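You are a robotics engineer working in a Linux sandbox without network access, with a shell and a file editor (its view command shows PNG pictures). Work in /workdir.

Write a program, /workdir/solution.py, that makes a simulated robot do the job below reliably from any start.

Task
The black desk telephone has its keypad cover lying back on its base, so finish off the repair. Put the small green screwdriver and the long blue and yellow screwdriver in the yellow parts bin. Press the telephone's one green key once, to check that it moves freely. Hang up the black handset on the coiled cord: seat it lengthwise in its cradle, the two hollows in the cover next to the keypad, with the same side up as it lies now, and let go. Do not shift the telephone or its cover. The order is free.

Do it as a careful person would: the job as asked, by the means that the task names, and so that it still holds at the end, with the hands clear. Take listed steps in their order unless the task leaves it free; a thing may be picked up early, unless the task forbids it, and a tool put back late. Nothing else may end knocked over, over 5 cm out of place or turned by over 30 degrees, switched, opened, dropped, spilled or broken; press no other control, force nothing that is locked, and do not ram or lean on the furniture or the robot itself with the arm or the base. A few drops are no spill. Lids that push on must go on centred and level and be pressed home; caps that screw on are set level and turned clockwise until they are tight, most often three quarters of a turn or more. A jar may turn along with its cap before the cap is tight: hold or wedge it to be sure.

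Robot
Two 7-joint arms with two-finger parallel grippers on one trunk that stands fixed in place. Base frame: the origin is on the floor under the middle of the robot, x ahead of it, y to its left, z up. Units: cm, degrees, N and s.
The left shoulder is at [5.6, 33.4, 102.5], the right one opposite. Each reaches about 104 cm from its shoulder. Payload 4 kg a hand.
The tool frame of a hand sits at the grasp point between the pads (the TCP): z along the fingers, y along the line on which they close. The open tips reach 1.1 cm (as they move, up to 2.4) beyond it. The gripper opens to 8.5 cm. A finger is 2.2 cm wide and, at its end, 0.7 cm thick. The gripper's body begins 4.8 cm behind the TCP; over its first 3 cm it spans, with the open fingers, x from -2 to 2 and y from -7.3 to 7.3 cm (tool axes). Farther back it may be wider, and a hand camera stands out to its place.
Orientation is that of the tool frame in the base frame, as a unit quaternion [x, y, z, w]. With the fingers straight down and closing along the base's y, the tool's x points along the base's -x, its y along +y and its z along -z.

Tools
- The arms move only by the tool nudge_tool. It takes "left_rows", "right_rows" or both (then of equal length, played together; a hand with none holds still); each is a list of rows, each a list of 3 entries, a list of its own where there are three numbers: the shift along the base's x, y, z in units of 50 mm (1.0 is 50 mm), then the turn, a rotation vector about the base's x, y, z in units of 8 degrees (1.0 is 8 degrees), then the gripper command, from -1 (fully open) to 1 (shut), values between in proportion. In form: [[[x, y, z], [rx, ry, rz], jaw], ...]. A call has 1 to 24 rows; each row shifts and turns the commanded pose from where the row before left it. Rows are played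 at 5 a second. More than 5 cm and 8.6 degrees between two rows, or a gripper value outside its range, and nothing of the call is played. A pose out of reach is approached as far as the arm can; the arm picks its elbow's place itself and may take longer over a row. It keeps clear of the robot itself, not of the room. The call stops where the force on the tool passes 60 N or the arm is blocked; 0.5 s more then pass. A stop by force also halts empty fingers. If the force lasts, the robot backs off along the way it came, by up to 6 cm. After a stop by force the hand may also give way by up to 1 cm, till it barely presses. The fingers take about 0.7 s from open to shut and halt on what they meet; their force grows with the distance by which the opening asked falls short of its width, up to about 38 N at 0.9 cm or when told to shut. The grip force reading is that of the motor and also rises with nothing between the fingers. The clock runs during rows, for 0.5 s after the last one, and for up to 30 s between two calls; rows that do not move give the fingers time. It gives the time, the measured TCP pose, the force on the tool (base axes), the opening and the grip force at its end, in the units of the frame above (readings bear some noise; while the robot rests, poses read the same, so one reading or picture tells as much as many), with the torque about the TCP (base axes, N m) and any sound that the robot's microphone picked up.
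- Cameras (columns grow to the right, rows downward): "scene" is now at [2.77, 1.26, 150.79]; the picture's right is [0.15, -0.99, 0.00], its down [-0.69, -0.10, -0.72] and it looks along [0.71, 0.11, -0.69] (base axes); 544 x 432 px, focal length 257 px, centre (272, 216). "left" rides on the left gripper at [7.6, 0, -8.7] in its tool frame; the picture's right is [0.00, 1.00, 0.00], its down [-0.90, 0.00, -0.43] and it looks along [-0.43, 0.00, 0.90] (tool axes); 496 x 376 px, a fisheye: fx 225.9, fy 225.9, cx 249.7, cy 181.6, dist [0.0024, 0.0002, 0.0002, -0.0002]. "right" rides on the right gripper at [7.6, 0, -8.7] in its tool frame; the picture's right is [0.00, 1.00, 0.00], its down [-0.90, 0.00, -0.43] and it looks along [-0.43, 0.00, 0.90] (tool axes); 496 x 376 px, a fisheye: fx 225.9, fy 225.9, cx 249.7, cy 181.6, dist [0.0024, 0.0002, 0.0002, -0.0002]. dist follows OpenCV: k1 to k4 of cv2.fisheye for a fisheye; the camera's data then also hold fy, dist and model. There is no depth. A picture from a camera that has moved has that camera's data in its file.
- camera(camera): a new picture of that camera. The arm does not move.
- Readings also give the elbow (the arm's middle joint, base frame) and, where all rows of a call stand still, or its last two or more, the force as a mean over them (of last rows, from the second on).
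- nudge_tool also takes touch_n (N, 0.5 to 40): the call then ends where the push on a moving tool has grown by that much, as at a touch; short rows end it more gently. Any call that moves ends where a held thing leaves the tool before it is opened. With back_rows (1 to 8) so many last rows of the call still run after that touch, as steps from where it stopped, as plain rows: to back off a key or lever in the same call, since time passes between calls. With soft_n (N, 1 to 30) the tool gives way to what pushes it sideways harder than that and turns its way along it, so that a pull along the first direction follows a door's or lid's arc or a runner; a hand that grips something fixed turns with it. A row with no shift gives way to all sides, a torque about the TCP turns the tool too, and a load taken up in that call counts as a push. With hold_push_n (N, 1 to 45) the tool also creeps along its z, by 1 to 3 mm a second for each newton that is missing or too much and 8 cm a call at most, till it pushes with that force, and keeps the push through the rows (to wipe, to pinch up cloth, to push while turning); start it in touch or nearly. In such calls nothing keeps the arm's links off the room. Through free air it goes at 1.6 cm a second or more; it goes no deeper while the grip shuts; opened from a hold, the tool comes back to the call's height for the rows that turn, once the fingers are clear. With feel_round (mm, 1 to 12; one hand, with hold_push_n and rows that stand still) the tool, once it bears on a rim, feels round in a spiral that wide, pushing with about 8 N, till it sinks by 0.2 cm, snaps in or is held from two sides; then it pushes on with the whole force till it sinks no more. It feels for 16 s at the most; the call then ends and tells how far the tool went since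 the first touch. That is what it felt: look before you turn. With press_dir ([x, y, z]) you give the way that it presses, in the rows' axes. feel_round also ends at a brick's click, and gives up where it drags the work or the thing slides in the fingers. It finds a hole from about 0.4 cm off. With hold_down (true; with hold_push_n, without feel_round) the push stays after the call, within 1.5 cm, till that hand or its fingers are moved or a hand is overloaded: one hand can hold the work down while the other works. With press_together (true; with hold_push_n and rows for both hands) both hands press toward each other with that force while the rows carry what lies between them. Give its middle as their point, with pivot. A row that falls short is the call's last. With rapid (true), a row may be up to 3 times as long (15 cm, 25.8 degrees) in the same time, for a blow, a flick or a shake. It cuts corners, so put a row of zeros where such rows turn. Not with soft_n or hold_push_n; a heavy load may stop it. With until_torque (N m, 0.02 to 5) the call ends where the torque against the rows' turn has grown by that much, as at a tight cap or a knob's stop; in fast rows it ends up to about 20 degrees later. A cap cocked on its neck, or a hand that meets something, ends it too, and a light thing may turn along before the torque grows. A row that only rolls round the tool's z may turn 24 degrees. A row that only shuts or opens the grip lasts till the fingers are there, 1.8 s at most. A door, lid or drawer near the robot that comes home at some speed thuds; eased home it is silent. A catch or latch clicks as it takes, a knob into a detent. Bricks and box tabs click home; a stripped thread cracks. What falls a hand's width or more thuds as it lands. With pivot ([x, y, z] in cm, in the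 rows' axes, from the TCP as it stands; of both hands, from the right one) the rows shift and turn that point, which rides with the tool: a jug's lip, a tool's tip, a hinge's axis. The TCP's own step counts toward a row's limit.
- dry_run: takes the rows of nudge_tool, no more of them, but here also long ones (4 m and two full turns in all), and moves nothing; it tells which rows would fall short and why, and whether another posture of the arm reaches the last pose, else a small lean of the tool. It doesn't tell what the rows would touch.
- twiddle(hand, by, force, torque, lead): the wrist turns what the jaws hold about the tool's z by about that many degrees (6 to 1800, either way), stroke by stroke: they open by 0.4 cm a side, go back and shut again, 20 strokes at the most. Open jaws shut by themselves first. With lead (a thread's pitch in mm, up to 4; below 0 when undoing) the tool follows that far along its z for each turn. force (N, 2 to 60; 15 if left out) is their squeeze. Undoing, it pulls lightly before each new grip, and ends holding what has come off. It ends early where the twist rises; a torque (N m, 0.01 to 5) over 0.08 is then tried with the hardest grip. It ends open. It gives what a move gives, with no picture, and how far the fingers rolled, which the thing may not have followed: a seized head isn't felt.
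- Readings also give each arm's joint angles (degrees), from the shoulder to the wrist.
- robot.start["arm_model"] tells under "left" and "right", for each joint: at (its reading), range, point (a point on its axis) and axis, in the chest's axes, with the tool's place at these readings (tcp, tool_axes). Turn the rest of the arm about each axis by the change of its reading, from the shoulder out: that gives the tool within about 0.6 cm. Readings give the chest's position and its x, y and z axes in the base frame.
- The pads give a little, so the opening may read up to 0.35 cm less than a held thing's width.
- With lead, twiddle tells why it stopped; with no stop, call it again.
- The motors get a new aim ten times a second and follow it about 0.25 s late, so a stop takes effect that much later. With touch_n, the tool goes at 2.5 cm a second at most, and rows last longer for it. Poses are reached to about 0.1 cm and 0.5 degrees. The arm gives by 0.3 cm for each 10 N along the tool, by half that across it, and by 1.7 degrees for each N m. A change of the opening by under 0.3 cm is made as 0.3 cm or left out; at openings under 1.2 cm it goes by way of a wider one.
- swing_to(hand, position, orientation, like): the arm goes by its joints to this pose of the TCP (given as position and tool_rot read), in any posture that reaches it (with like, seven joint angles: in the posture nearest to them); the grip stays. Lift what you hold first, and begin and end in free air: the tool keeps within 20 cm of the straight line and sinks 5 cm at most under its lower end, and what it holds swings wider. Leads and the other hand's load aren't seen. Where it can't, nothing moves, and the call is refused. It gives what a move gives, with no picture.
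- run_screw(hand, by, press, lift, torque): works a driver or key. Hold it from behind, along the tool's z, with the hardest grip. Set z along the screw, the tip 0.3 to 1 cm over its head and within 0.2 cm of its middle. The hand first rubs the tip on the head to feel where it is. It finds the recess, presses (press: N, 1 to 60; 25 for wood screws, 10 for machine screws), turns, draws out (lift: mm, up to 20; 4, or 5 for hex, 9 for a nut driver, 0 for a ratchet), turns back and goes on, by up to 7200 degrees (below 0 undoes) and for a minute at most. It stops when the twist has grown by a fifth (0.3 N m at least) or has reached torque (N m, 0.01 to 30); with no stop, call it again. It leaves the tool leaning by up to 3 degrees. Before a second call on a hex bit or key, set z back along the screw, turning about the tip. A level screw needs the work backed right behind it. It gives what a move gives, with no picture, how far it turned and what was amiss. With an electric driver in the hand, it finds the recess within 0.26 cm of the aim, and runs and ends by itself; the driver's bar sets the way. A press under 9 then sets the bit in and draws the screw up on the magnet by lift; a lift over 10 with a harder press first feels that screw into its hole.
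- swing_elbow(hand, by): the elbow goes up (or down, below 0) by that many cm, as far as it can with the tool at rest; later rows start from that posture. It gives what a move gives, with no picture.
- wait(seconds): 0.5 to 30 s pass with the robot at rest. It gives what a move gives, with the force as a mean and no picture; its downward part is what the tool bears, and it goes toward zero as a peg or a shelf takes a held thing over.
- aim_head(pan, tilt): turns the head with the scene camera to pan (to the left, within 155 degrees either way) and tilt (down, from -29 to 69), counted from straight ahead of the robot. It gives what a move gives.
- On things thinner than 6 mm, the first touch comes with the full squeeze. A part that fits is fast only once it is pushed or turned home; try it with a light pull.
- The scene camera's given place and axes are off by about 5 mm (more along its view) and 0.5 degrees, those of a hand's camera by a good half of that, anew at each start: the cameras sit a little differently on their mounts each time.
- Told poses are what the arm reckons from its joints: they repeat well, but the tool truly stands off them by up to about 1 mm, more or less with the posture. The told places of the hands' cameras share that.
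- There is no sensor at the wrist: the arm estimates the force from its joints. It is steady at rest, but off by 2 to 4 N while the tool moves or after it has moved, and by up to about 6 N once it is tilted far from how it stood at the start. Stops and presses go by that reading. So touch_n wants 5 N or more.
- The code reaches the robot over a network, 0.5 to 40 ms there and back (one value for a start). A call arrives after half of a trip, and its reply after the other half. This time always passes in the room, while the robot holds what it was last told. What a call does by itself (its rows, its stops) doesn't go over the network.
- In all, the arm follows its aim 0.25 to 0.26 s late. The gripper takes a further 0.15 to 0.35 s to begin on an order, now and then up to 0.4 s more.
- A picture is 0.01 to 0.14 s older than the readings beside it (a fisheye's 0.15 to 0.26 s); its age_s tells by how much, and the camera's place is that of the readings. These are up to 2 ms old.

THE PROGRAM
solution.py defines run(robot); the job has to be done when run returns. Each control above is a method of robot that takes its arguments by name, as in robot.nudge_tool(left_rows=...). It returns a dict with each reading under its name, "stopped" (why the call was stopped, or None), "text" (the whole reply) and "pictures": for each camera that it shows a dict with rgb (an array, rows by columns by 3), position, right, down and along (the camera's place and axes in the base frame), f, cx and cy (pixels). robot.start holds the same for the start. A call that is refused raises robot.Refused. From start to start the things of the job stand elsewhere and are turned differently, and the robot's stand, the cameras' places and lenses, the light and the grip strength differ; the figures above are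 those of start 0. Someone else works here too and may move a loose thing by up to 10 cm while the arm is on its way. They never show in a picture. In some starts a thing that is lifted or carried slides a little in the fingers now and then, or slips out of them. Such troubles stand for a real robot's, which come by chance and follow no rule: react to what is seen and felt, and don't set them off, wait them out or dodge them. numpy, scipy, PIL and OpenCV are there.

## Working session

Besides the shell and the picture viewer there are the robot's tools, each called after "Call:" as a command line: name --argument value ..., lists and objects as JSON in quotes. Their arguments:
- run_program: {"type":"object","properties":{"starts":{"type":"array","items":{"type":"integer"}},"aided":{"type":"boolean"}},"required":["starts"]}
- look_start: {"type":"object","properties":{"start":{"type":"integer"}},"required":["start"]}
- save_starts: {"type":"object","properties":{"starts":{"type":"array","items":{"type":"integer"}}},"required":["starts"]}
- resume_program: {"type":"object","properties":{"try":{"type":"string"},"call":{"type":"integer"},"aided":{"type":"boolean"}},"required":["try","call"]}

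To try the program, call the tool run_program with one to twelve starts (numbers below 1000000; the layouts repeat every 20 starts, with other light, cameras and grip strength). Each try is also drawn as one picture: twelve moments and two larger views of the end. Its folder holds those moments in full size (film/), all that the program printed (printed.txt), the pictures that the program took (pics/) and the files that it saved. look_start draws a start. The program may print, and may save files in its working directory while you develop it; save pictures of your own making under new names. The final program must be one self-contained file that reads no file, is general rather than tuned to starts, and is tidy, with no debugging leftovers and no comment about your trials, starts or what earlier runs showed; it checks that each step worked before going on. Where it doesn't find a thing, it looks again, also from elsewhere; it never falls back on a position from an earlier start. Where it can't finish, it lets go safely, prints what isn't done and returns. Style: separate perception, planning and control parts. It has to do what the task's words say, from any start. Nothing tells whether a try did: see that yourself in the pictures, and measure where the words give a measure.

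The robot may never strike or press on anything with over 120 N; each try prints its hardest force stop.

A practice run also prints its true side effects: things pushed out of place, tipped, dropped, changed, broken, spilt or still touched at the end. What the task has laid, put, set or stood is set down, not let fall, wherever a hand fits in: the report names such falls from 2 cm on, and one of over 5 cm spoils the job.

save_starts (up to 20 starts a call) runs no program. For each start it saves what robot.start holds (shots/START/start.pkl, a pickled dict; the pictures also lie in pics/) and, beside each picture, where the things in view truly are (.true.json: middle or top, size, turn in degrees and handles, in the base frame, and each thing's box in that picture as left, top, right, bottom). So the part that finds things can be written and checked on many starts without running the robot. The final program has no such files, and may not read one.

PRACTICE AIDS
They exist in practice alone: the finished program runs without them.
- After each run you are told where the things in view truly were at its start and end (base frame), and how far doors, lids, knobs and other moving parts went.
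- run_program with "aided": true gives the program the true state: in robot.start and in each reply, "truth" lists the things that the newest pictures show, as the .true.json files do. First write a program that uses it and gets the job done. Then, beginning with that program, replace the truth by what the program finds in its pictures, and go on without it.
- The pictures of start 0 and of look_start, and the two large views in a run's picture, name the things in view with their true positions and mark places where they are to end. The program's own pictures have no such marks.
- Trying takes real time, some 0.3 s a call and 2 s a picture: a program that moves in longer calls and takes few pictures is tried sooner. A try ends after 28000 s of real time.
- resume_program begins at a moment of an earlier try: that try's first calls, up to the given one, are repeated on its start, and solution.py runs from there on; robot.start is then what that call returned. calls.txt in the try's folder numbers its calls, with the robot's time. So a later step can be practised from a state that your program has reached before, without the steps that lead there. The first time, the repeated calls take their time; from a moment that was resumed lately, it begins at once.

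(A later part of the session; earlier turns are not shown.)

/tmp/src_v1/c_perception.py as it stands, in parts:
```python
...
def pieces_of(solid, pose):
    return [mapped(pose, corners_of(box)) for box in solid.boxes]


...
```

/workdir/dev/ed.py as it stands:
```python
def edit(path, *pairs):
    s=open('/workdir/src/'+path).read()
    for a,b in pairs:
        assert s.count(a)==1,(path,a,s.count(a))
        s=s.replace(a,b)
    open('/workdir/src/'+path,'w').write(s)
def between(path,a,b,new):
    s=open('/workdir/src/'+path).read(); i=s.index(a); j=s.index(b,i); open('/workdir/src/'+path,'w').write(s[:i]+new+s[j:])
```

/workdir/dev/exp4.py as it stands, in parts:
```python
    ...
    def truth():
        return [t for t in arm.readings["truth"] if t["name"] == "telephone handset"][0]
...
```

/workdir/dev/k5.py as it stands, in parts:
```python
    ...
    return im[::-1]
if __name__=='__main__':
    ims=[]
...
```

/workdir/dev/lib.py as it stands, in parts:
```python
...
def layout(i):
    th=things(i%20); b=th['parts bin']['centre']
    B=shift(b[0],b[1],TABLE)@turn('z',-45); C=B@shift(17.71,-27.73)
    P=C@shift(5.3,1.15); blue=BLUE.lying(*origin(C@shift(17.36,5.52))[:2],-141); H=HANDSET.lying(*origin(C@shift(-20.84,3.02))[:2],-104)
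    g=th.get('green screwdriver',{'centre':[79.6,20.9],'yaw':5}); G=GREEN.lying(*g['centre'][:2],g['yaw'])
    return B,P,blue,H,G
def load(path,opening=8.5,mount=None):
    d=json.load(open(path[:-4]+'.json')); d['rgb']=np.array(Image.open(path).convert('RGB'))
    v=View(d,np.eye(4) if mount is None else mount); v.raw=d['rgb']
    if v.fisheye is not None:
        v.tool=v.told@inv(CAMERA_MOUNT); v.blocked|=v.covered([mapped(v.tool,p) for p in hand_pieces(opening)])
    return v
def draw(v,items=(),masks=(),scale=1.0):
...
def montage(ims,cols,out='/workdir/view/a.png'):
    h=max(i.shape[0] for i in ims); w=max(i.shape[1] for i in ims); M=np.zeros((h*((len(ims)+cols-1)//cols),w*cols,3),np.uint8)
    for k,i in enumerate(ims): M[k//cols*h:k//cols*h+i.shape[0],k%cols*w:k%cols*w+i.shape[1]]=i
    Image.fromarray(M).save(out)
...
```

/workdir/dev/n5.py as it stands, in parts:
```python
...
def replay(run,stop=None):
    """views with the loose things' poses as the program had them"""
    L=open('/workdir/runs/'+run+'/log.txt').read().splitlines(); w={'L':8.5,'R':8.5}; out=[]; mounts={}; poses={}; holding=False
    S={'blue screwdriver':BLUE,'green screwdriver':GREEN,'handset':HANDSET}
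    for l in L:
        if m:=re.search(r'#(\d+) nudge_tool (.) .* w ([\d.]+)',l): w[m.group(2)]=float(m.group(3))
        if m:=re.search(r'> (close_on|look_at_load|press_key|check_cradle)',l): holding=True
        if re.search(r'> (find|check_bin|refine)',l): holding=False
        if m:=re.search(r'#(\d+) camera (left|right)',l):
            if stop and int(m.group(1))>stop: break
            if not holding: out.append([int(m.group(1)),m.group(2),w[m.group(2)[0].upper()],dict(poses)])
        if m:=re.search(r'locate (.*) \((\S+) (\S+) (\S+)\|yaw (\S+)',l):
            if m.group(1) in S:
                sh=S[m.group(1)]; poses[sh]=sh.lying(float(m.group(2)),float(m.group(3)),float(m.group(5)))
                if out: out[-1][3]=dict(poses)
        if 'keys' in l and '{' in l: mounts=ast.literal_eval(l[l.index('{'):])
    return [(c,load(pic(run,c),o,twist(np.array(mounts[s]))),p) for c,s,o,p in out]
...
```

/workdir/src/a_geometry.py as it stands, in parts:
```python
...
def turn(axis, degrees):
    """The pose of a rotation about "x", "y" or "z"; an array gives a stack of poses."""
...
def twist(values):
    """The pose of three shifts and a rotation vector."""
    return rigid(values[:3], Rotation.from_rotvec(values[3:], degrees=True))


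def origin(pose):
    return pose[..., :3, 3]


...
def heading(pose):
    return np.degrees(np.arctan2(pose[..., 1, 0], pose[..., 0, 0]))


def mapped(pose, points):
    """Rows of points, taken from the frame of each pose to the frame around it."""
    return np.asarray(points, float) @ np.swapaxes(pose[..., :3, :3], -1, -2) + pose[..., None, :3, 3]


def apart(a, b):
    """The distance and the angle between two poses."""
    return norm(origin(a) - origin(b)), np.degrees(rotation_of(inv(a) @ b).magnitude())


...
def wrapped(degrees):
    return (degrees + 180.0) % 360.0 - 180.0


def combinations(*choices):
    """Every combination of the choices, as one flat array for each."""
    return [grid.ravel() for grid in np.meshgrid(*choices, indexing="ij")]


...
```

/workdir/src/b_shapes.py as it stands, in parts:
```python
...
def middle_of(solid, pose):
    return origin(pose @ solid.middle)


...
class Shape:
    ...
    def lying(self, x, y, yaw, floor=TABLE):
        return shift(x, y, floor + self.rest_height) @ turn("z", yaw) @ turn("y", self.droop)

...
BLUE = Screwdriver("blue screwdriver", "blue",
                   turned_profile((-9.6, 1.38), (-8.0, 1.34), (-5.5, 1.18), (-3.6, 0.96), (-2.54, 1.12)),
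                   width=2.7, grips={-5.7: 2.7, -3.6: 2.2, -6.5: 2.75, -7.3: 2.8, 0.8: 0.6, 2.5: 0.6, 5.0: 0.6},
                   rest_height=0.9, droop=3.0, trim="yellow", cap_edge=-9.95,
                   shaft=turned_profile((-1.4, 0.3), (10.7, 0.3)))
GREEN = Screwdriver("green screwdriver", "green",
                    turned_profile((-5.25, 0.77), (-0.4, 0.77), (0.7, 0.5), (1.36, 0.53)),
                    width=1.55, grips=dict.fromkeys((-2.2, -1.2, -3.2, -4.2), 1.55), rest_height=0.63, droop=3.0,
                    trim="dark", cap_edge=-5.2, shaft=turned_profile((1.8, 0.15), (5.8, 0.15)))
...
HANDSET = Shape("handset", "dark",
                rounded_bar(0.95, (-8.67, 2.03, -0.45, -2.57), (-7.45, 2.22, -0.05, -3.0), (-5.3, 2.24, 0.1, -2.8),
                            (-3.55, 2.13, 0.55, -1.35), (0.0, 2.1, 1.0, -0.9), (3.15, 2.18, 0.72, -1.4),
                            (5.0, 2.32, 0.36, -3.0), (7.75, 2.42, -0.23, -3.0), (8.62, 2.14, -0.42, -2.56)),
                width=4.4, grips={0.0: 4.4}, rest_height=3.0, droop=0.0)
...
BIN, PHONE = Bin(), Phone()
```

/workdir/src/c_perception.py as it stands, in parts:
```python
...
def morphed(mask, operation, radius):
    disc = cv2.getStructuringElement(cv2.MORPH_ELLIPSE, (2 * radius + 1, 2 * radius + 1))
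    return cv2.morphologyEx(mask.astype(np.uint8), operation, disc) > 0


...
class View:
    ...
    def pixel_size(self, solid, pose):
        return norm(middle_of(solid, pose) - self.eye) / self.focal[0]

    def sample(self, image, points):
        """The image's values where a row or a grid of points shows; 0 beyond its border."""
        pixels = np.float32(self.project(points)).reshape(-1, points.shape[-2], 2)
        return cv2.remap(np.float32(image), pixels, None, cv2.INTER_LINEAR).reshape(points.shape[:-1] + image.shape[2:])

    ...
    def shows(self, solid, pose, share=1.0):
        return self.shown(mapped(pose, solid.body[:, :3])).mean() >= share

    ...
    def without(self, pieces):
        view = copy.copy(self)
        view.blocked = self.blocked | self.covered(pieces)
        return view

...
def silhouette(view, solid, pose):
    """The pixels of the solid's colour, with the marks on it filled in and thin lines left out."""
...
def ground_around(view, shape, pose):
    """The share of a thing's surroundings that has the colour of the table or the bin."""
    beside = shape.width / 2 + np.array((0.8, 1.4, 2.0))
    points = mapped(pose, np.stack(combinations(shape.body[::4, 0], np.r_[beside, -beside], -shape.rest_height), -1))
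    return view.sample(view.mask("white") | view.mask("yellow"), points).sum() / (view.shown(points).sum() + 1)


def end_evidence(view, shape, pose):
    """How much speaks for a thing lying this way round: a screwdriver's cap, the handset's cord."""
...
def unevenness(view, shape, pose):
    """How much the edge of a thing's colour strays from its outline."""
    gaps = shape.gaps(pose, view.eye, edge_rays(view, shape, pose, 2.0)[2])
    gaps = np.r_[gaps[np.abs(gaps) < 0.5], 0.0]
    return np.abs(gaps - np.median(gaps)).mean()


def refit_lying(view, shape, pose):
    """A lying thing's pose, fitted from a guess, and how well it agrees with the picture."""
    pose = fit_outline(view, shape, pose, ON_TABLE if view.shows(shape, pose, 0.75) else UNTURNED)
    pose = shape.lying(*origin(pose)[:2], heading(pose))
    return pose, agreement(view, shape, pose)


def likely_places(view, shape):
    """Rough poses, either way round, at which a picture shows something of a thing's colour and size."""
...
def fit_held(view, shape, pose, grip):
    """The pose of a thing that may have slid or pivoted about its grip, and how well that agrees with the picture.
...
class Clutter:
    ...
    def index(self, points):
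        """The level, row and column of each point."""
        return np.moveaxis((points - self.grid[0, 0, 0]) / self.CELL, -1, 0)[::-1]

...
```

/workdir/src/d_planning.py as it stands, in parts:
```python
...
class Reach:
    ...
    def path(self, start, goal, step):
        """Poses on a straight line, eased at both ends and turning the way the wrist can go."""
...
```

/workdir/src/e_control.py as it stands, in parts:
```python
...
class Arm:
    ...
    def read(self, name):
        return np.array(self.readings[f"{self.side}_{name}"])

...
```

View /workdir/view/a.png

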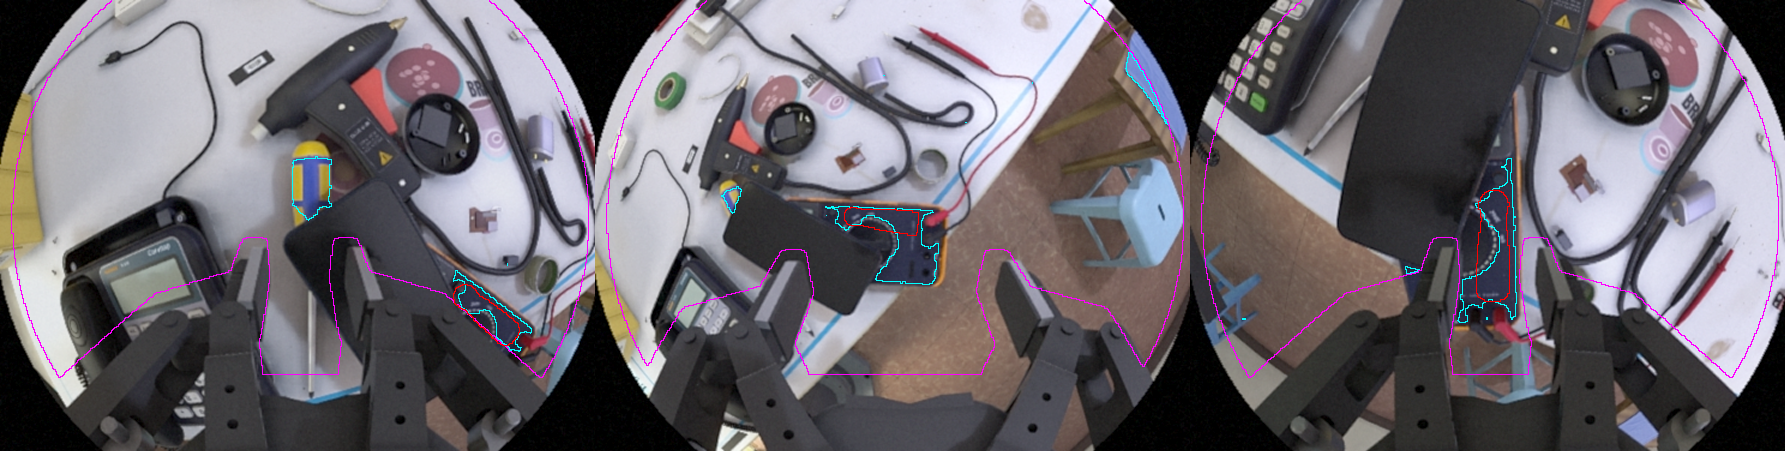

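```bash
cd /workdir/dev; cp -r ../src /tmp/src_before8; cat > /tmp/e1.py <<'EOF'
import sys; sys.path.insert(0,'/workdir/dev')
from ed import *
between('c_perception.py','def detect_lying(','def fit_held(','''def right_way_round(view, shape, pose, earlier):
    """A pose and its agreement, with the thing's ends swapped if more speaks for that."""
    about_turn = shape.middle @ turn("z", 180.0) @ inv(shape.middle)
    outline_weight = 30.0 * view.shows(shape, pose)

    def support(way):
        as_earlier = earlier is not None and apart(way, earlier)[1] < 45
        return end_evidence(view, shape, way) - outline_weight * unevenness(view, shape, way) + 0.3 * as_earlier

    return max((refit_lying(view, shape, guess) for guess in (pose, pose @ about_turn)), key=lambda way: support(way[0]))


def on_shaft(view, shape, pose):
    """A screwdriver's pose, turned about its handle till the shaft lies on a thin line; None if there is no line."""
    level, radius = np.uint8(200 * view.rgb.mean(-1).clip(0, 1.25)), shape.shaft[0, 3]
    background = cv2.medianBlur(level, 2 * int(3 * radius / view.pixel_size(shape, pose)) + 3)
    poses = pose @ shape.middle @ turn("z", np.arange(-12.0, 12.1, 0.5)) @ inv(shape.middle)
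    strip = mapped(poses, np.stack(combinations(shape.shaft[:, 0], np.linspace(-radius, radius, 5), 0.0), -1))
    contrast = view.sample(cv2.absdiff(level, background) * ~view.blocked, strip).reshape(len(poses), -1, 5)
    scores = np.sqrt(contrast.mean(-1)).mean(-1) ** 2
    return poses[scores.argmax()] if scores.max() > max(2 * np.median(scores), 6.0) else None


def detect_lying(view, shape, earlier=None):
    """The pose of a lying thing, or None; near where it was earlier, a part of it and its ends will do."""
    found = []
    for guess, likeness in likely_places(view, shape) + [(earlier, 0.85)] * (earlier is not None):
        pose, fit = refit_lying(view, shape, guess)
        if fit + likeness < 1.1 or ground_around(view, shape, pose) < 0.35:
            continue
        pose, fit = right_way_round(view, shape, pose, earlier)
        aligned = on_shaft(view, shape, pose) if isinstance(shape, Screwdriver) else None
        ends = 0.35 * end_evidence(view, shape, pose) + 0.15 * (aligned is not None)
        expected = earlier is not None and norm(middle_of(shape, pose) - middle_of(shape, earlier)) < 12.0
        if fit + likeness + ends > 1.55 if expected else fit + likeness > 1.5 and view.shows(shape, pose):
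            found.append((fit + 0.2 * likeness + ends, pose if aligned is None else aligned))
    return max(found, key=lambda pair: pair[0], default=(0.0, None))[1]


''')
EOF
python /tmp/e1.py; cat > n8.py <<'EOF'
from k5 import *
S={'blue screwdriver':BLUE,'green screwdriver':GREEN,'handset':HANDSET}
def events(run):
    L=open('/workdir/runs/'+run+'/log.txt').read().splitlines(); w={'L':8.5,'R':8.5}; mounts={}; poses={}; cam=None; parked=None
    for l in L:
        if m:=re.search(r'#(\d+) nudge_tool (.) .* w ([\d.]+)',l): w[m.group(2)]=float(m.group(3))
        if m:=re.search(r'#(\d+) camera (left|right|scene)',l): cam=(int(m.group(1)),m.group(2))
        if m:=re.search(r'> close_on (.*) Grasp',l): held=S[m.group(1)]
        if m:=re.search(r'fit_held.*fitted \((\S+) (\S+) (\S+)\|yaw (\S+)',l): poses[held]=held.lying(float(m.group(1)),float(m.group(2)),float(m.group(4)))
        if m:=re.search(r'(into_bin|plan_onto_table).*thing \((\S+) (\S+) (\S+)\|yaw (\S+)',l): poses[held]=held.lying(float(m.group(2)),float(m.group(3)),float(m.group(5)))
        if 'keys' in l and '{' in l: mounts=ast.literal_eval(l[l.index('{'):])
        if (m:=re.search(r'locate (blue screwdriver|green screwdriver|handset) (None|\((\S+) (\S+) (\S+)\|yaw (\S+))',l)):
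            sh=S[m.group(1)]; res=None if m.group(2)=='None' else sh.lying(float(m.group(3)),float(m.group(4)),float(m.group(6)))
            yield cam,w.get(cam[1][0].upper(),8.5),twist(np.array(mounts.get(cam[1],[0]*6),float)),sh,poses.get(sh),res
            if res is not None: poses[sh]=res
if __name__=='__main__':
  for run in sys.argv[1:]:
    n=0; d=[]; t=time.time(); last=None
    for cam,w,mt,sh,earlier,res in events(run):
        v=load(pic(run,cam[0]),w,mt)
        if sh is HANDSET: v=v.without(pieces_of(PHONE,layout(int(run.split('start')[1]))[1]))
        if earlier is not None and last is not None and 0: pass
        new=detect_lying(v,sh,earlier); n+=1
        if (new is None)!=(res is None) or new is not None and (norm((middle_of(sh,new)-middle_of(sh,res))[:2])>0.5 or abs(wrapped(heading(new)-heading(res)))>3):
            f=lambda p:'None' if p is None else '(%.1f %.1f %.0f)'%(*middle_of(sh,p)[:2],heading(p))
            print('  ',run,cam[0],sh.name[:5],'earlier',f(earlier),'old',f(res),'new',f(new))
    print(run,n,'%.0fs'%(time.time()-t),flush=True)
EOF
(python n8.py 021_start34 019_start20 019_start24 019_start30 020_start22 020_start26 020_start27 020_start28 021_start47 > /tmp/r1.txt 2>&1 &) ; timeout 570 python n8.py 020_start44 021_start29 021_start31 021_start32 021_start33 021_start35 021_start36 021_start37 021_start38 021_start40 021_start41 > /tmp/r2.txt 2>&1; cat /tmp/r1.txt /tmp/r2.txt
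```

```text
   021_start34 133 blue  earlier (72.1 -16.2 -145) old None new (74.3 -20.6 -157)
   021_start34 142 blue  earlier (74.3 -20.5 -157) old (74.5 -20.7 -152) new (74.5 -20.7 -157)
   021_start34 145 blue  earlier (74.5 -20.7 -152) old (74.4 -20.6 -154) new (74.4 -20.6 -157)
   021_start34 181 blue  earlier (74.3 -20.5 -156) old (74.5 -20.6 -154) new (74.5 -20.6 -157)
   021_start34 247 blue  earlier (74.4 -20.4 -158) old None new (74.3 -20.6 -157)
   021_start34 299 blue  earlier (74.2 -20.2 -156) old (74.6 -20.5 -149) new (74.6 -20.5 -158)
   021_start34 310 blue  earlier (74.3 -20.1 -155) old (74.2 -19.8 -159) new (74.2 -19.8 -155)
   021_start34 317 blue  earlier (74.2 -20.0 -155) old (72.9 -38.8 78) new (74.2 -20.0 -156)
   021_start34 322 blue  earlier (72.9 -38.8 78) old (72.9 -37.5 79) new (72.9 -37.5 67)
   021_start34 325 blue  earlier (72.9 -37.5 79) old (72.9 -37.5 79) new (72.9 -37.5 67)
   021_start34 329 blue  earlier (72.9 -37.5 79) old (73.0 -37.6 78) new (73.0 -37.6 68)
   021_start34 337 blue  earlier (73.0 -37.6 78) old (72.9 -37.5 79) new (72.9 -37.5 67)
   021_start34 346 blue  earlier (72.9 -37.5 79) old (72.9 -37.5 79) new (72.9 -37.5 67)
   021_start34 349 blue  earlier (72.9 -37.5 79) old (73.0 -36.8 -94) new None
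   021_start34 355 blue  earlier (73.0 -36.8 -94) old (73.1 -36.7 -94) new (73.1 -36.7 -85)
   021_start34 361 blue  earlier (73.1 -36.7 -94) old None new (74.1 -19.9 -155)
   021_start34 364 blue  earlier (73.1 -36.7 -94) old (73.9 -19.9 -159) new (73.9 -20.0 -154)
   021_start34 370 blue  earlier (74.2 -20.0 -157) old (74.4 -20.2 -151) new (74.4 -20.2 -157)
   021_start34 381 blue  earlier (74.2 -19.9 -157) old (74.2 -20.1 -153) new (74.2 -20.1 -156)
   021_start34 384 blue  earlier (74.2 -20.1 -153) old None new (74.2 -20.0 -156)
   021_start34 421 blue  earlier (74.3 -20.0 -155) old None new (74.3 -20.1 -156)
   021_start34 427 blue  earlier (74.3 -19.9 -157) old None new (74.4 -20.1 -156)
   021_start34 433 blue  earlier (74.3 -20.0 -156) old None new (74.5 -20.1 -156)
   021_start34 442 blue  earlier (74.3 -20.0 -156) old None new (74.4 -20.2 -157)
   021_start34 448 blue  earlier (74.3 -19.9 -156) old None new (74.4 -20.0 -156)
   021_start34 454 blue  earlier (74.3 -19.9 -157) old None new (74.4 -20.1 -156)
   021_start34 460 blue  earlier (74.4 -20.0 -154) old None new (74.3 -20.0 -156)
   021_start34 483 blue  earlier (74.3 -19.8 -158) old None new (74.4 -20.1 -156)
   021_start34 489 blue  earlier (74.3 -19.9 -156) old None new (74.3 -20.0 -156)
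   021_start34 495 blue  earlier (74.3 -19.9 -156) old None new (74.4 -20.1 -156)
021_start34 145 254s
   019_start20 111 blue  earlier (76.5 35.6 -163) old None new (77.0 35.1 178)
019_start20 29 47s
   019_start24 107 blue  earlier (66.0 31.6 75) old (65.8 31.8 68) new (65.8 31.8 74)
   019_start24 109 blue  earlier (65.8 31.8 68) old (65.8 31.8 67) new (65.8 31.8 73)
   019_start24 112 blue  earlier (65.8 31.8 67) old (65.8 32.1 66) new (65.8 32.1 73)
   019_start24 133 blue  earlier (65.8 32.1 66) old (65.8 31.8 66) new (65.8 31.8 73)
   019_start24 136 blue  earlier (65.8 31.8 66) old (65.8 32.2 65) new (65.8 32.2 73)
   019_start24 156 blue  earlier (65.8 32.2 65) old (65.8 31.8 67) new (65.8 31.8 73)
   019_start24 159 blue  earlier (65.8 31.8 67) old (65.8 32.2 66) new (65.8 32.2 73)
   019_start24 193 blue  earlier (65.8 32.2 66) old (65.7 31.8 68) new (65.7 31.8 74)
   019_start24 196 blue  earlier (65.7 31.8 68) old (66.0 32.0 70) new (66.0 31.9 75)
019_start24 42 80s
   019_start30 79 blue  earlier (72.6 31.0 -104) old (72.6 31.0 -108) new (72.6 31.0 -104)
   019_start30 81 blue  earlier (72.6 31.0 -108) old (72.6 31.0 -108) new (72.6 31.0 -103)
   019_start30 116 blue  earlier (72.4 31.2 -104) old (72.5 30.9 -108) new (72.5 30.9 -103)
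019_start30 22 42s
   020_start22 43 blue  earlier None old (70.9 -11.0 -144) new (70.9 -11.0 -140)
   020_start22 46 green earlier (71.4 16.3 135) old (71.3 16.2 135) new (71.3 16.2 139)
020_start22 23 51s
   020_start26 83 blue  earlier (54.0 21.6 22) old (54.0 21.6 29) new (54.0 21.6 24)
020_start26 24 50s
   020_start44 40 green earlier None old (62.4 15.0 -132) new None
   020_start44 113 blue  earlier (66.3 31.2 77) old None new (66.3 31.7 78)
   020_start44 150 blue  earlier (64.6 31.5 74) old (64.7 31.8 71) new (64.7 31.8 75)
020_start44 29 61s
   021_start29 43 blue  earlier None old (77.7 -18.1 -147) new (77.7 -18.1 -141)
021_start29 25 40s
   021_start31 114 blue  earlier (55.5 12.7 71) old None new (56.1 12.6 72)
   021_start31 117 blue  earlier (55.5 12.7 71) old (55.7 12.9 62) new (55.7 12.9 68)
   021_start31 121 hands earlier (37.0 3.1 -105) old (37.2 4.1 76) new None
   021_start31 124 blue  earlier (55.7 12.9 62) old (55.8 13.1 59) new (55.8 13.1 69)
   021_start31 127 hands earlier (37.0 3.1 -105) old (37.0 3.1 -105) new None
   021_start31 131 hands earlier (37.0 3.1 -105) old (36.5 3.2 -105) new None
021_start31 26 38s
   021_start32 122 green earlier (56.0 21.4 -96) old (56.0 23.6 87) new None
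021_start32 28 46s
   021_start33 43 blue  earlier None old None new (77.7 -11.1 -145)
   021_start33 78 blue  earlier None old None new (77.7 -10.9 -145)
   021_start33 84 blue  earlier None old (77.9 -11.1 -146) new (77.9 -11.1 -142)
   021_start33 159 blue  earlier (58.3 25.0 15) old None new (58.4 26.0 14)
021_start33 35 51s
   021_start35 43 blue  earlier None old None new (81.2 -7.6 -143)
   021_start35 82 blue  earlier None old None new (81.2 -7.4 -141)
   021_start35 88 blue  earlier None old (81.3 -7.6 -146) new (81.3 -7.6 -142)
   021_start35 153 blue  earlier (66.2 24.0 75) old None new (66.6 24.0 77)
   021_start35 156 blue  earlier (66.2 24.0 75) old (66.2 24.4 65) new (66.1 24.4 74)
021_start35 32 49s
   021_start36 40 green earlier None old (74.7 13.2 -168) new None
   021_start36 143 blue  earlier (62.3 20.5 75) old None new (62.7 20.5 76)
   021_start36 146 blue  earlier (62.3 20.5 75) old (62.3 21.1 62) new (62.3 21.1 73)
   021_start36 158 blue  earlier (62.3 21.1 62) old None new (62.3 21.1 73)
021_start36 32 47s
   021_start37 40 green earlier None old (73.0 2.0 -134) new None
   021_start37 151 hands earlier (40.6 6.7 -105) old (40.7 6.5 -104) new (40.9 7.5 75)
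021_start37 29 52s
   021_start38 43 blue  earlier None old (70.8 -11.1 -145) new (70.8 -11.1 -141)
021_start38 28 61s
   021_start40 43 blue  earlier None old None new (84.8 -3.8 -141)
   021_start40 140 blue  earlier (73.3 38.3 -104) old None new (73.2 38.6 -104)
   021_start40 143 blue  earlier (73.3 38.3 -104) old None new (73.9 39.1 -106)
021_start40 27 46s
   021_start41 84 blue  earlier None old (77.7 -3.9 -146) new (77.7 -3.9 -141)
021_start41 27 49s
```

```bash
cd /workdir/dev; cat /tmp/r1.txt | tail -8; cat > n9.py <<'EOF'
from n8 import *
ims=[]
for run,calls in [('021_start31',(121,127,131)),('021_start37',(144,147,151))]:
    for cam,w,mt,sh,earlier,res in events(run):
        if cam[0] in calls and sh is HANDSET:
            v=load(pic(run,cam[0]),w,mt).without(pieces_of(PHONE,layout(int(run.split('start')[1]))[1]))
            for guess,lk in likely_places(v,sh)+[(earlier,0.85)]:
                pose,fit=refit_lying(v,sh,guess); s=''
                for g in (pose,pose@turn('z',180)):
                    p,f=refit_lying(v,sh,g); s+=' | yaw %.0f fit %.2f end %.2f unev %.3f'%(heading(p),f,end_evidence(v,sh,p),unevenness(v,sh,p))
                print(run,cam[0],'lk %.2f fit %.2f gr %.2f shows %d'%(lk,fit,ground_around(v,sh,pose),v.shows(sh,pose)),s)
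            ims.append(draw(v,[(sh,res)],[silhouette(v,sh,res)],1.1))
montage(ims,3)
EOF
python n9.py
```

```text
   019_start30 81 blue  earlier (72.6 31.0 -108) old (72.6 31.0 -108) new (72.6 31.0 -103)
   019_start30 116 blue  earlier (72.4 31.2 -104) old (72.5 30.9 -108) new (72.5 30.9 -103)
019_start30 22 42s
   020_start22 43 blue  earlier None old (70.9 -11.0 -144) new (70.9 -11.0 -140)
   020_start22 46 green earlier (71.4 16.3 135) old (71.3 16.2 135) new (71.3 16.2 139)
020_start22 23 51s
   020_start26 83 blue  earlier (54.0 21.6 22) old (54.0 21.6 29) new (54.0 21.6 24)
020_start26 24 50s
021_start31 121 lk 0.59 fit 0.13 gr 0.24 shows 1  | yaw -1 fit 0.12 end 0.19 unev 0.171 | yaw 180 fit 0.13 end 0.13 unev 0.145
021_start31 121 lk 0.57 fit 0.29 gr 0.13 shows 1  | yaw 82 fit 0.31 end 0.00 unev 0.153 | yaw -99 fit 0.32 end 0.37 unev 0.175
021_start31 121 lk 0.57 fit 0.64 gr 0.65 shows 1  | yaw 76 fit 0.64 end 0.10 unev 0.085 | yaw -105 fit 0.68 end 0.08 unev 0.103
021_start31 121 lk 0.85 fit 0.68 gr 0.66 shows 1  | yaw -105 fit 0.68 end 0.08 unev 0.103 | yaw 76 fit 0.64 end 0.10 unev 0.085
021_start31 127 lk 0.59 fit 0.27 gr 0.18 shows 1  | yaw 17 fit 0.28 end 0.15 unev 0.197 | yaw -170 fit 0.26 end 0.13 unev 0.239
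021_start31 127 lk 0.57 fit 0.28 gr 0.14 shows 1  | yaw 85 fit 0.32 end 0.00 unev 0.183 | yaw -101 fit 0.28 end 0.21 unev 0.169
021_start31 127 lk 0.56 fit 0.65 gr 0.63 shows 1  | yaw 76 fit 0.65 end 0.10 unev 0.088 | yaw -105 fit 0.64 end 0.08 unev 0.092
021_start31 127 lk 0.85 fit 0.64 gr 0.66 shows 1  | yaw -105 fit 0.64 end 0.08 unev 0.092 | yaw 76 fit 0.65 end 0.10 unev 0.088
021_start31 131 lk 0.62 fit 0.34 gr 0.28 shows 1  | yaw 87 fit 0.46 end 0.02 unev 0.126 | yaw -93 fit 0.48 end 0.00 unev 0.142
021_start31 131 lk 0.59 fit 0.09 gr 0.00 shows 0  | yaw 115 fit 0.07 end 0.00 unev 0.108 | yaw -62 fit 0.06 end 0.19 unev 0.101
021_start31 131 lk 0.59 fit 0.63 gr 0.66 shows 1  | yaw 76 fit 0.63 end 0.11 unev 0.077 | yaw -105 fit 0.55 end 0.07 unev 0.144
021_start31 131 lk 0.85 fit 0.55 gr 0.58 shows 1  | yaw -105 fit 0.55 end 0.07 unev 0.145 | yaw 77 fit 0.63 end 0.11 unev 0.077
021_start37 144 lk 0.79 fit 0.99 gr 0.75 shows 1  | yaw 76 fit 0.99 end 0.10 unev 0.092 | yaw -105 fit 1.00 end 1.00 unev 0.046
021_start37 144 lk 0.62 fit 0.37 gr 0.00 shows 0  | yaw 92 fit 0.38 end 0.22 unev 0.160 | yaw -85 fit 0.39 end 0.22 unev 0.154
021_start37 144 lk 0.85 fit 1.00 gr 0.77 shows 1  | yaw -105 fit 1.00 end 1.00 unev 0.046 | yaw 76 fit 0.99 end 0.10 unev 0.092
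021_start37 147 lk 0.80 fit 0.99 gr 0.78 shows 1  | yaw 75 fit 0.99 end 0.14 unev 0.060 | yaw -105 fit 1.00 end 0.00 unev 0.053
021_start37 147 lk 0.60 fit 0.10 gr 0.02 shows 1  | yaw 38 fit 0.05 end 0.00 unev 0.215 | yaw -146 fit 0.09 end 0.36 unev 0.220
021_start37 147 lk 0.55 fit 0.25 gr 0.01 shows 1  | yaw 110 fit 0.31 end 0.31 unev 0.172 | yaw -73 fit 0.32 end 0.00 unev 0.158
021_start37 147 lk 0.85 fit 1.00 gr 0.78 shows 1  | yaw -105 fit 1.00 end 0.00 unev 0.053 | yaw 75 fit 0.99 end 0.14 unev 0.060
021_start37 151 lk 0.75 fit 0.98 gr 0.88 shows 1  | yaw 75 fit 0.98 end 0.31 unev 0.073 | yaw -104 fit 0.98 end 0.02 unev 0.088
021_start37 151 lk 0.72 fit 0.01 gr 0.16 shows 0  | yaw 153 fit 0.01 end 0.27 unev 0.168 | yaw -13 fit 0.03 end 0.00 unev 0.154
021_start37 151 lk 0.59 fit 0.42 gr 0.00 shows 0  | yaw 2 fit 0.41 end 0.00 unev 0.057 | yaw -178 fit 0.43 end 0.34 unev 0.059
021_start37 151 lk 0.85 fit 0.98 gr 0.87 shows 1  | yaw -104 fit 0.98 end 0.02 unev 0.089 | yaw 75 fit 0.98 end 0.33 unev 0.075
```

View /workdir/view/a.png

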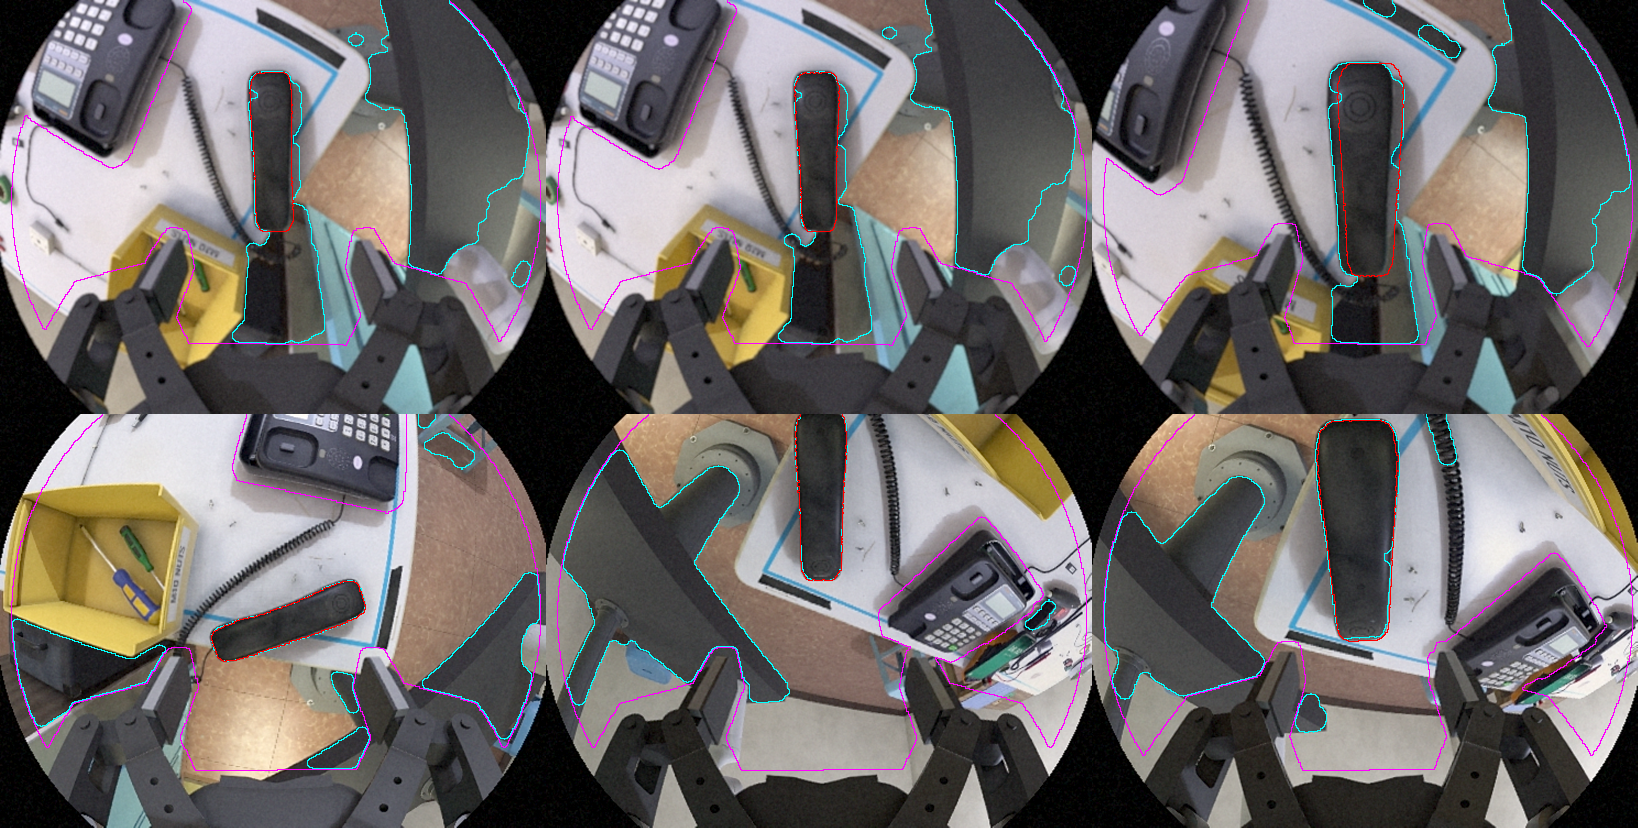

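```bash
cd /workdir/dev; cat > n10.py <<'EOF'
from n8 import *
import pickle
out=[]
for f in sorted(glob.glob('/workdir/runs/0*_start*/log.txt')):
    run=f.split('/')[-2]; i=int(run.split('start')[1]); truth=layout(i)[3]@turn('z',-0.3)
    stop=None; last=None
    for l in open(f):
        if m:=re.search(r'#(\d+) camera',l): last=int(m.group(1))
        if '> close_on handset' in l: stop=last; break
    if stop is None: continue
    for cam,w,mt,sh,earlier,res in events(run):
        if sh is HANDSET and cam[0]<=stop and res is not None and norm(origin(res)-origin(truth))<3:
            out.append((run,cam,pic(run,cam[0]),w,mt))
pickle.dump(out,open('/tmp/hviews.pkl','wb')); print(len(out))
EOF
python n10.py; cat > n11.py <<'EOF'
from n8 import *
import pickle
V=pickle.load(open('/tmp/hviews.pkl','rb')); cur=None
for run,cam,path,w,mt in V:
    i=int(run.split('start')[1]); truth=layout(i)[3]@turn('z',-0.3); sh=HANDSET
    v=load(path,w,mt).without(pieces_of(PHONE,layout(i)[1]))
    r=[refit_lying(v,sh,g) for g in (truth,truth@turn('z',180))]
    e=[end_evidence(v,sh,p) for p,f in r]; u=[unevenness(v,sh,p) for p,f in r]
    lv=v.rgb.mean(-1); ins=v.sample(lv,mapped(r[0][0],np.stack(combinations(np.arange(-7,7,0.3),np.arange(-1.7,1.8,0.2),0.0),-1)))
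    if run!=cur: print('\n'+run[4:],end=' '); cur=run
    print('| %s%d f%.2f c%+.1f o%+.1f L%.2f/%.2f'%(cam[1][0],cam[0],r[0][1],e[0]-e[1],30*(u[1]-u[0])*v.shows(sh,truth),np.median(ins),np.percentile(ins,95)),end=' ')
EOF
python n11.py
```

```text
101

start20 | s5 f1.00 c+0.8 o+0.8 L0.22/0.28 | l143 f1.00 c+0.9 o+1.4 L0.16/0.22 | l146 f0.95 c-0.0 o+1.6 L0.16/0.21 | l150 f0.90 c+0.2 o+1.1 L0.15/0.21 
start24 | s5 f0.90 c+0.4 o+0.6 L0.21/0.25 | l112 f0.99 c+0.9 o+1.9 L0.16/0.31 | l136 f0.99 c+0.9 o+1.6 L0.17/0.32 | l159 f0.99 c+0.9 o+1.7 L0.17/0.31 | l196 f1.00 c+0.9 o+1.5 L0.16/0.25 | l199 f0.94 c-0.0 o+1.2 L0.16/0.24 | l203 f0.90 c-0.0 o+0.9 L0.16/0.24 
start30 | s5 f0.98 c+0.2 o+0.8 L0.16/0.23 | l119 f1.00 c+0.9 o+1.7 L0.15/0.24 | l122 f0.96 c+0.0 o+1.6 L0.15/0.22 | l126 f0.97 c+0.0 o+1.3 L0.14/0.21 
start39 | s5 f0.87 c+0.2 o+0.1 L0.22/0.28 | l145 f0.99 c+0.9 o+0.9 L0.20/0.27 | l148 f0.93 c+0.0 o+0.9 L0.17/0.24 | l152 f0.88 c-0.0 o+1.0 L0.17/0.24 
start22 | s5 f0.97 c+0.8 o+0.1 L0.16/0.21 | l119 f1.00 c+0.1 o+1.4 L0.15/0.20 | l122 f0.96 c+0.2 o+1.3 L0.15/0.20 | l126 f0.98 c+0.1 o+1.9 L0.14/0.19 
start26 | s5 f0.99 c+0.9 o+0.9 L0.21/0.26 | l116 f1.00 c+0.8 o+1.3 L0.18/0.26 | l119 f0.93 c+0.0 o+1.5 L0.18/0.26 | l123 f0.89 c+0.0 o+1.2 L0.17/0.23 
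start27 | s5 f0.85 c+0.1 o+0.4 L0.25/0.34 | l115 f0.88 c+0.9 o+0.7 L0.24/0.55 | l182 f0.99 c+0.9 o+1.0 L0.17/0.28 | l185 f0.93 c+0.0 o+0.9 L0.18/0.28 | l189 f0.91 c+0.1 o+0.9 L0.17/0.27 
start28 | s5 f0.91 c+0.3 o+0.9 L0.22/0.31 | l116 f0.98 c+0.5 o+0.7 L0.17/0.29 | l119 f0.91 c-0.0 o+1.7 L0.17/0.26 | l123 f0.90 c+0.2 o+2.7 L0.16/0.25 
start30 | s5 f0.98 c+0.2 o+0.7 L0.16/0.23 | l147 f1.00 c+0.9 o+1.8 L0.15/0.24 | l150 f0.95 c+0.0 o+1.8 L0.15/0.23 | l154 f0.98 c+0.0 o+1.6 L0.14/0.22 
start44 | s5 f0.88 c+0.1 o+0.4 L0.25/0.30 | l113 f0.99 c+0.8 o+1.3 L0.17/0.32 | l150 f1.00 c+0.9 o+1.2 L0.17/0.27 | l153 f0.93 c+0.0 o+0.8 L0.17/0.25 | l157 f0.90 c+0.0 o+1.2 L0.18/0.26 
start29 | s5 f0.98 c+0.5 o+0.7 L0.20/0.27 | l137 f1.00 c+0.3 o+1.6 L0.16/0.26 | l140 f0.95 c-0.0 o+1.2 L0.17/0.25 | l144 f0.93 c+0.0 o+1.1 L0.15/0.23 
start31 | s5 f0.83 c+0.9 o+0.9 L0.21/0.28 | r117 f0.97 c+0.9 o+0.2 L0.15/0.21 | l121 f0.67 c-0.0 o-0.5 L0.15/0.22 | l124 f0.96 c+0.3 o+1.1 L0.14/0.20 | l127 f0.64 c-0.0 o-0.1 L0.15/0.22 | l131 f0.55 c-0.0 o+0.7 L0.14/0.29 
start32 | s5 f0.98 c+0.9 o-0.2 L0.20/0.26 | l157 f1.00 c+0.2 o+1.4 L0.16/0.25 | l160 f0.95 c-0.0 o+1.3 L0.17/0.25 | l164 f0.92 c+0.0 o+1.3 L0.16/0.23 
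start33 | s5 f0.92 c+0.8 o+0.7 L0.22/0.34 | l159 f0.96 c+0.1 o+1.0 L0.18/0.33 | l162 f0.81 c+0.1 o+0.0 L0.17/0.29 | l166 f0.86 c+0.0 o+0.0 L0.18/0.31 
start34 | s5 f0.97 c+0.9 o+0.7 L0.20/0.27 | r193 f1.00 c+0.9 o+1.5 L0.15/0.24 | l197 f0.95 c+0.0 o+1.2 L0.17/0.25 | l201 f0.95 c+0.3 o+1.1 L0.16/0.24 
start35 | s5 f0.97 c+0.3 o+1.5 L0.24/0.32 | l156 f0.98 c+0.9 o+1.1 L0.16/0.28 | l159 f0.97 c+0.0 o+2.0 L0.17/0.27 | l163 f1.00 c+0.9 o+1.7 L0.16/0.26 
start36 | s5 f0.97 c+0.8 o+0.4 L0.20/0.26 | l146 f1.00 c+0.3 o+1.0 L0.16/0.22 | l149 f0.99 c-0.0 o-0.2 L0.18/0.25 | l153 f0.99 c+0.0 o-0.8 L0.18/0.26 | l158 f1.00 c+0.8 o+0.8 L0.16/0.22 | l161 f0.89 c+0.0 o+1.1 L0.16/0.22 | l165 f0.88 c+0.0 o+1.3 L0.15/0.22 
start37 | s5 f0.97 c+0.9 o+0.6 L0.21/0.27 | l144 f1.00 c+0.9 o+1.4 L0.15/0.22 | l147 f1.00 c-0.1 o+0.2 L0.17/0.24 | l151 f0.98 c-0.3 o-0.4 L0.17/0.27 
start38 | s5 f0.96 c+0.1 o+0.2 L0.21/0.28 | r122 f1.00 c+0.9 o+1.4 L0.16/0.24 | l126 f0.99 c+0.9 o+0.0 L0.17/0.24 | l130 f0.98 c-0.1 o-0.5 L0.17/0.25 | l135 f1.00 c+0.9 o+1.6 L0.15/0.24 | l138 f0.93 c-0.0 o+1.3 L0.16/0.22 | l142 f0.93 c+0.0 o+2.1 L0.16/0.23 
start40 | s5 f0.97 c+0.3 o+0.5 L0.25/0.30 | l143 f0.99 c+0.8 o+1.2 L0.18/0.28 | l146 f0.93 c+0.0 o+1.2 L0.18/0.26 | l150 f0.91 c-0.0 o+1.6 L0.17/0.25 
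start41 | s5 f0.86 c+0.2 o-0.0 L0.21/0.29 | l151 f1.00 c+0.9 o+0.9 L0.16/0.22 | l154 f0.99 c-0.1 o+0.7 L0.17/0.24 | l158 f0.99 c-0.1 o+0.0 L0.16/0.23 
start47 | s5 f0.91 c+0.1 o+0.0 L0.22/0.28 | l170 f1.00 c+0.9 o+0.9 L0.19/0.25 | l173 f0.92 c+0.0 o+0.6 L0.18/0.25 | l177 f0.87 c+0.0 o+0.9 L0.17/0.23 
```

```bash
cd /workdir/dev; cat > n12.py <<'EOF'
from n8 import *
import pickle, lib
V=pickle.load(open('/tmp/hviews.pkl','rb'))
G=refit_lying.__globals__; old=G['silhouette']
def make(delta):
    def sil(view,solid,pose):
        level=view.rgb.mean(-1); own=np.median(view.sample(level,mapped(pose,solid.body[:,:3])))
        mask=view.mask('dark')&(level<own+delta); pixel=view.pixel_size(solid,pose)
        return morphed(morphed(mask, cv2.MORPH_OPEN, int(0.6 / pixel) + 1), cv2.MORPH_CLOSE, 2)
    return sil
views=[(run,cam,load(path,w,mt).without(pieces_of(PHONE,layout(int(run.split('start')[1]))[1]))) for run,cam,path,w,mt in V]
for delta in (1.0,0.17,0.14,0.11):
    G['silhouette']=make(delta); R=[]
    for run,cam,v in views:
        truth=layout(int(run.split('start')[1]))[3]@turn('z',-0.3)
        r=[refit_lying(v,HANDSET,g) for g in (truth,truth@turn('z',180))]; u=[unevenness(v,HANDSET,p) for p,f in r]; d=inv(truth)@r[0][0]
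        R.append((cam[1]=='scene',r[0][1],30*(u[1]-u[0]),d[0,3],d[1,3],heading(d)))
    R=np.array(R)
    for k in (1,0):
        A=R[R[:,0]==k]; print(delta,'scene' if k else 'hand ','fit',np.sort(A[:,1])[:5],'outl',np.sort(A[:,2])[:5],A[:,2].mean().round(2),'mean',A[:,3:].mean(0),'sd',A[:,3:].std(0),'max',np.abs(A[:,3:]-A[:,3:].mean(0)).max(0))
EOF
python n12.py
```

```text
1.0 scene fit [0.83 0.85 0.86 0.87 0.88] outl [-0.23 -0.04  0.03  0.12  0.13] 0.54 mean [-0.33 -0.11 -0.6 ] sd [0.55 0.59 0.51] max [1.41 1.25 1.16]
1.0 hand  fit [0.55 0.64 0.67 0.81 0.86] outl [-0.83 -0.54 -0.5  -0.4  -0.22] 1.1 mean [-0.   -0.03 -0.19] sd [0.07 0.11 0.26] max [0.22 0.6  0.87]
0.17 scene fit [0.85 0.85 0.86 0.88 0.88] outl [-0.02  0.05  0.08  0.19  0.22] 0.56 mean [-0.32 -0.1  -0.56] sd [0.55 0.59 0.48] max [1.45 1.26 1.2 ]
0.17 hand  fit [0.8  0.85 0.85 0.85 0.86] outl [-1.82 -1.47 -0.75 -0.29 -0.25] 0.84 mean [-0.01 -0.02 -0.16] sd [0.07 0.09 0.28] max [0.32 0.19 1.26]
0.14 scene fit [0.85 0.85 0.85 0.86 0.88] outl [-0.37 -0.22 -0.03 -0.01  0.04] 0.41 mean [-0.32 -0.1  -0.58] sd [0.54 0.59 0.49] max [1.45 1.29 1.19]
0.14 hand  fit [0.81 0.82 0.86 0.86 0.86] outl [-2.09 -0.73 -0.49 -0.36 -0.15] 0.78 mean [-0.02 -0.01 -0.2 ] sd [0.11 0.09 0.29] max [0.6  0.19 1.14]
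0.11 scene fit [0.82 0.83 0.83 0.84 0.84] outl [-0.88 -0.21 -0.09 -0.01  0.03] 0.38 mean [-0.31 -0.09 -0.69] sd [0.55 0.59 0.62] max [1.45 1.27 1.06]
0.11 hand  fit [0.78 0.82 0.85 0.86 0.87] outl [-2.33 -1.55 -0.66 -0.36 -0.14] 0.52 mean [-0.01 -0.01 -0.21] sd [0.1  0.09 0.27] max [0.61 0.2  1.21]
```

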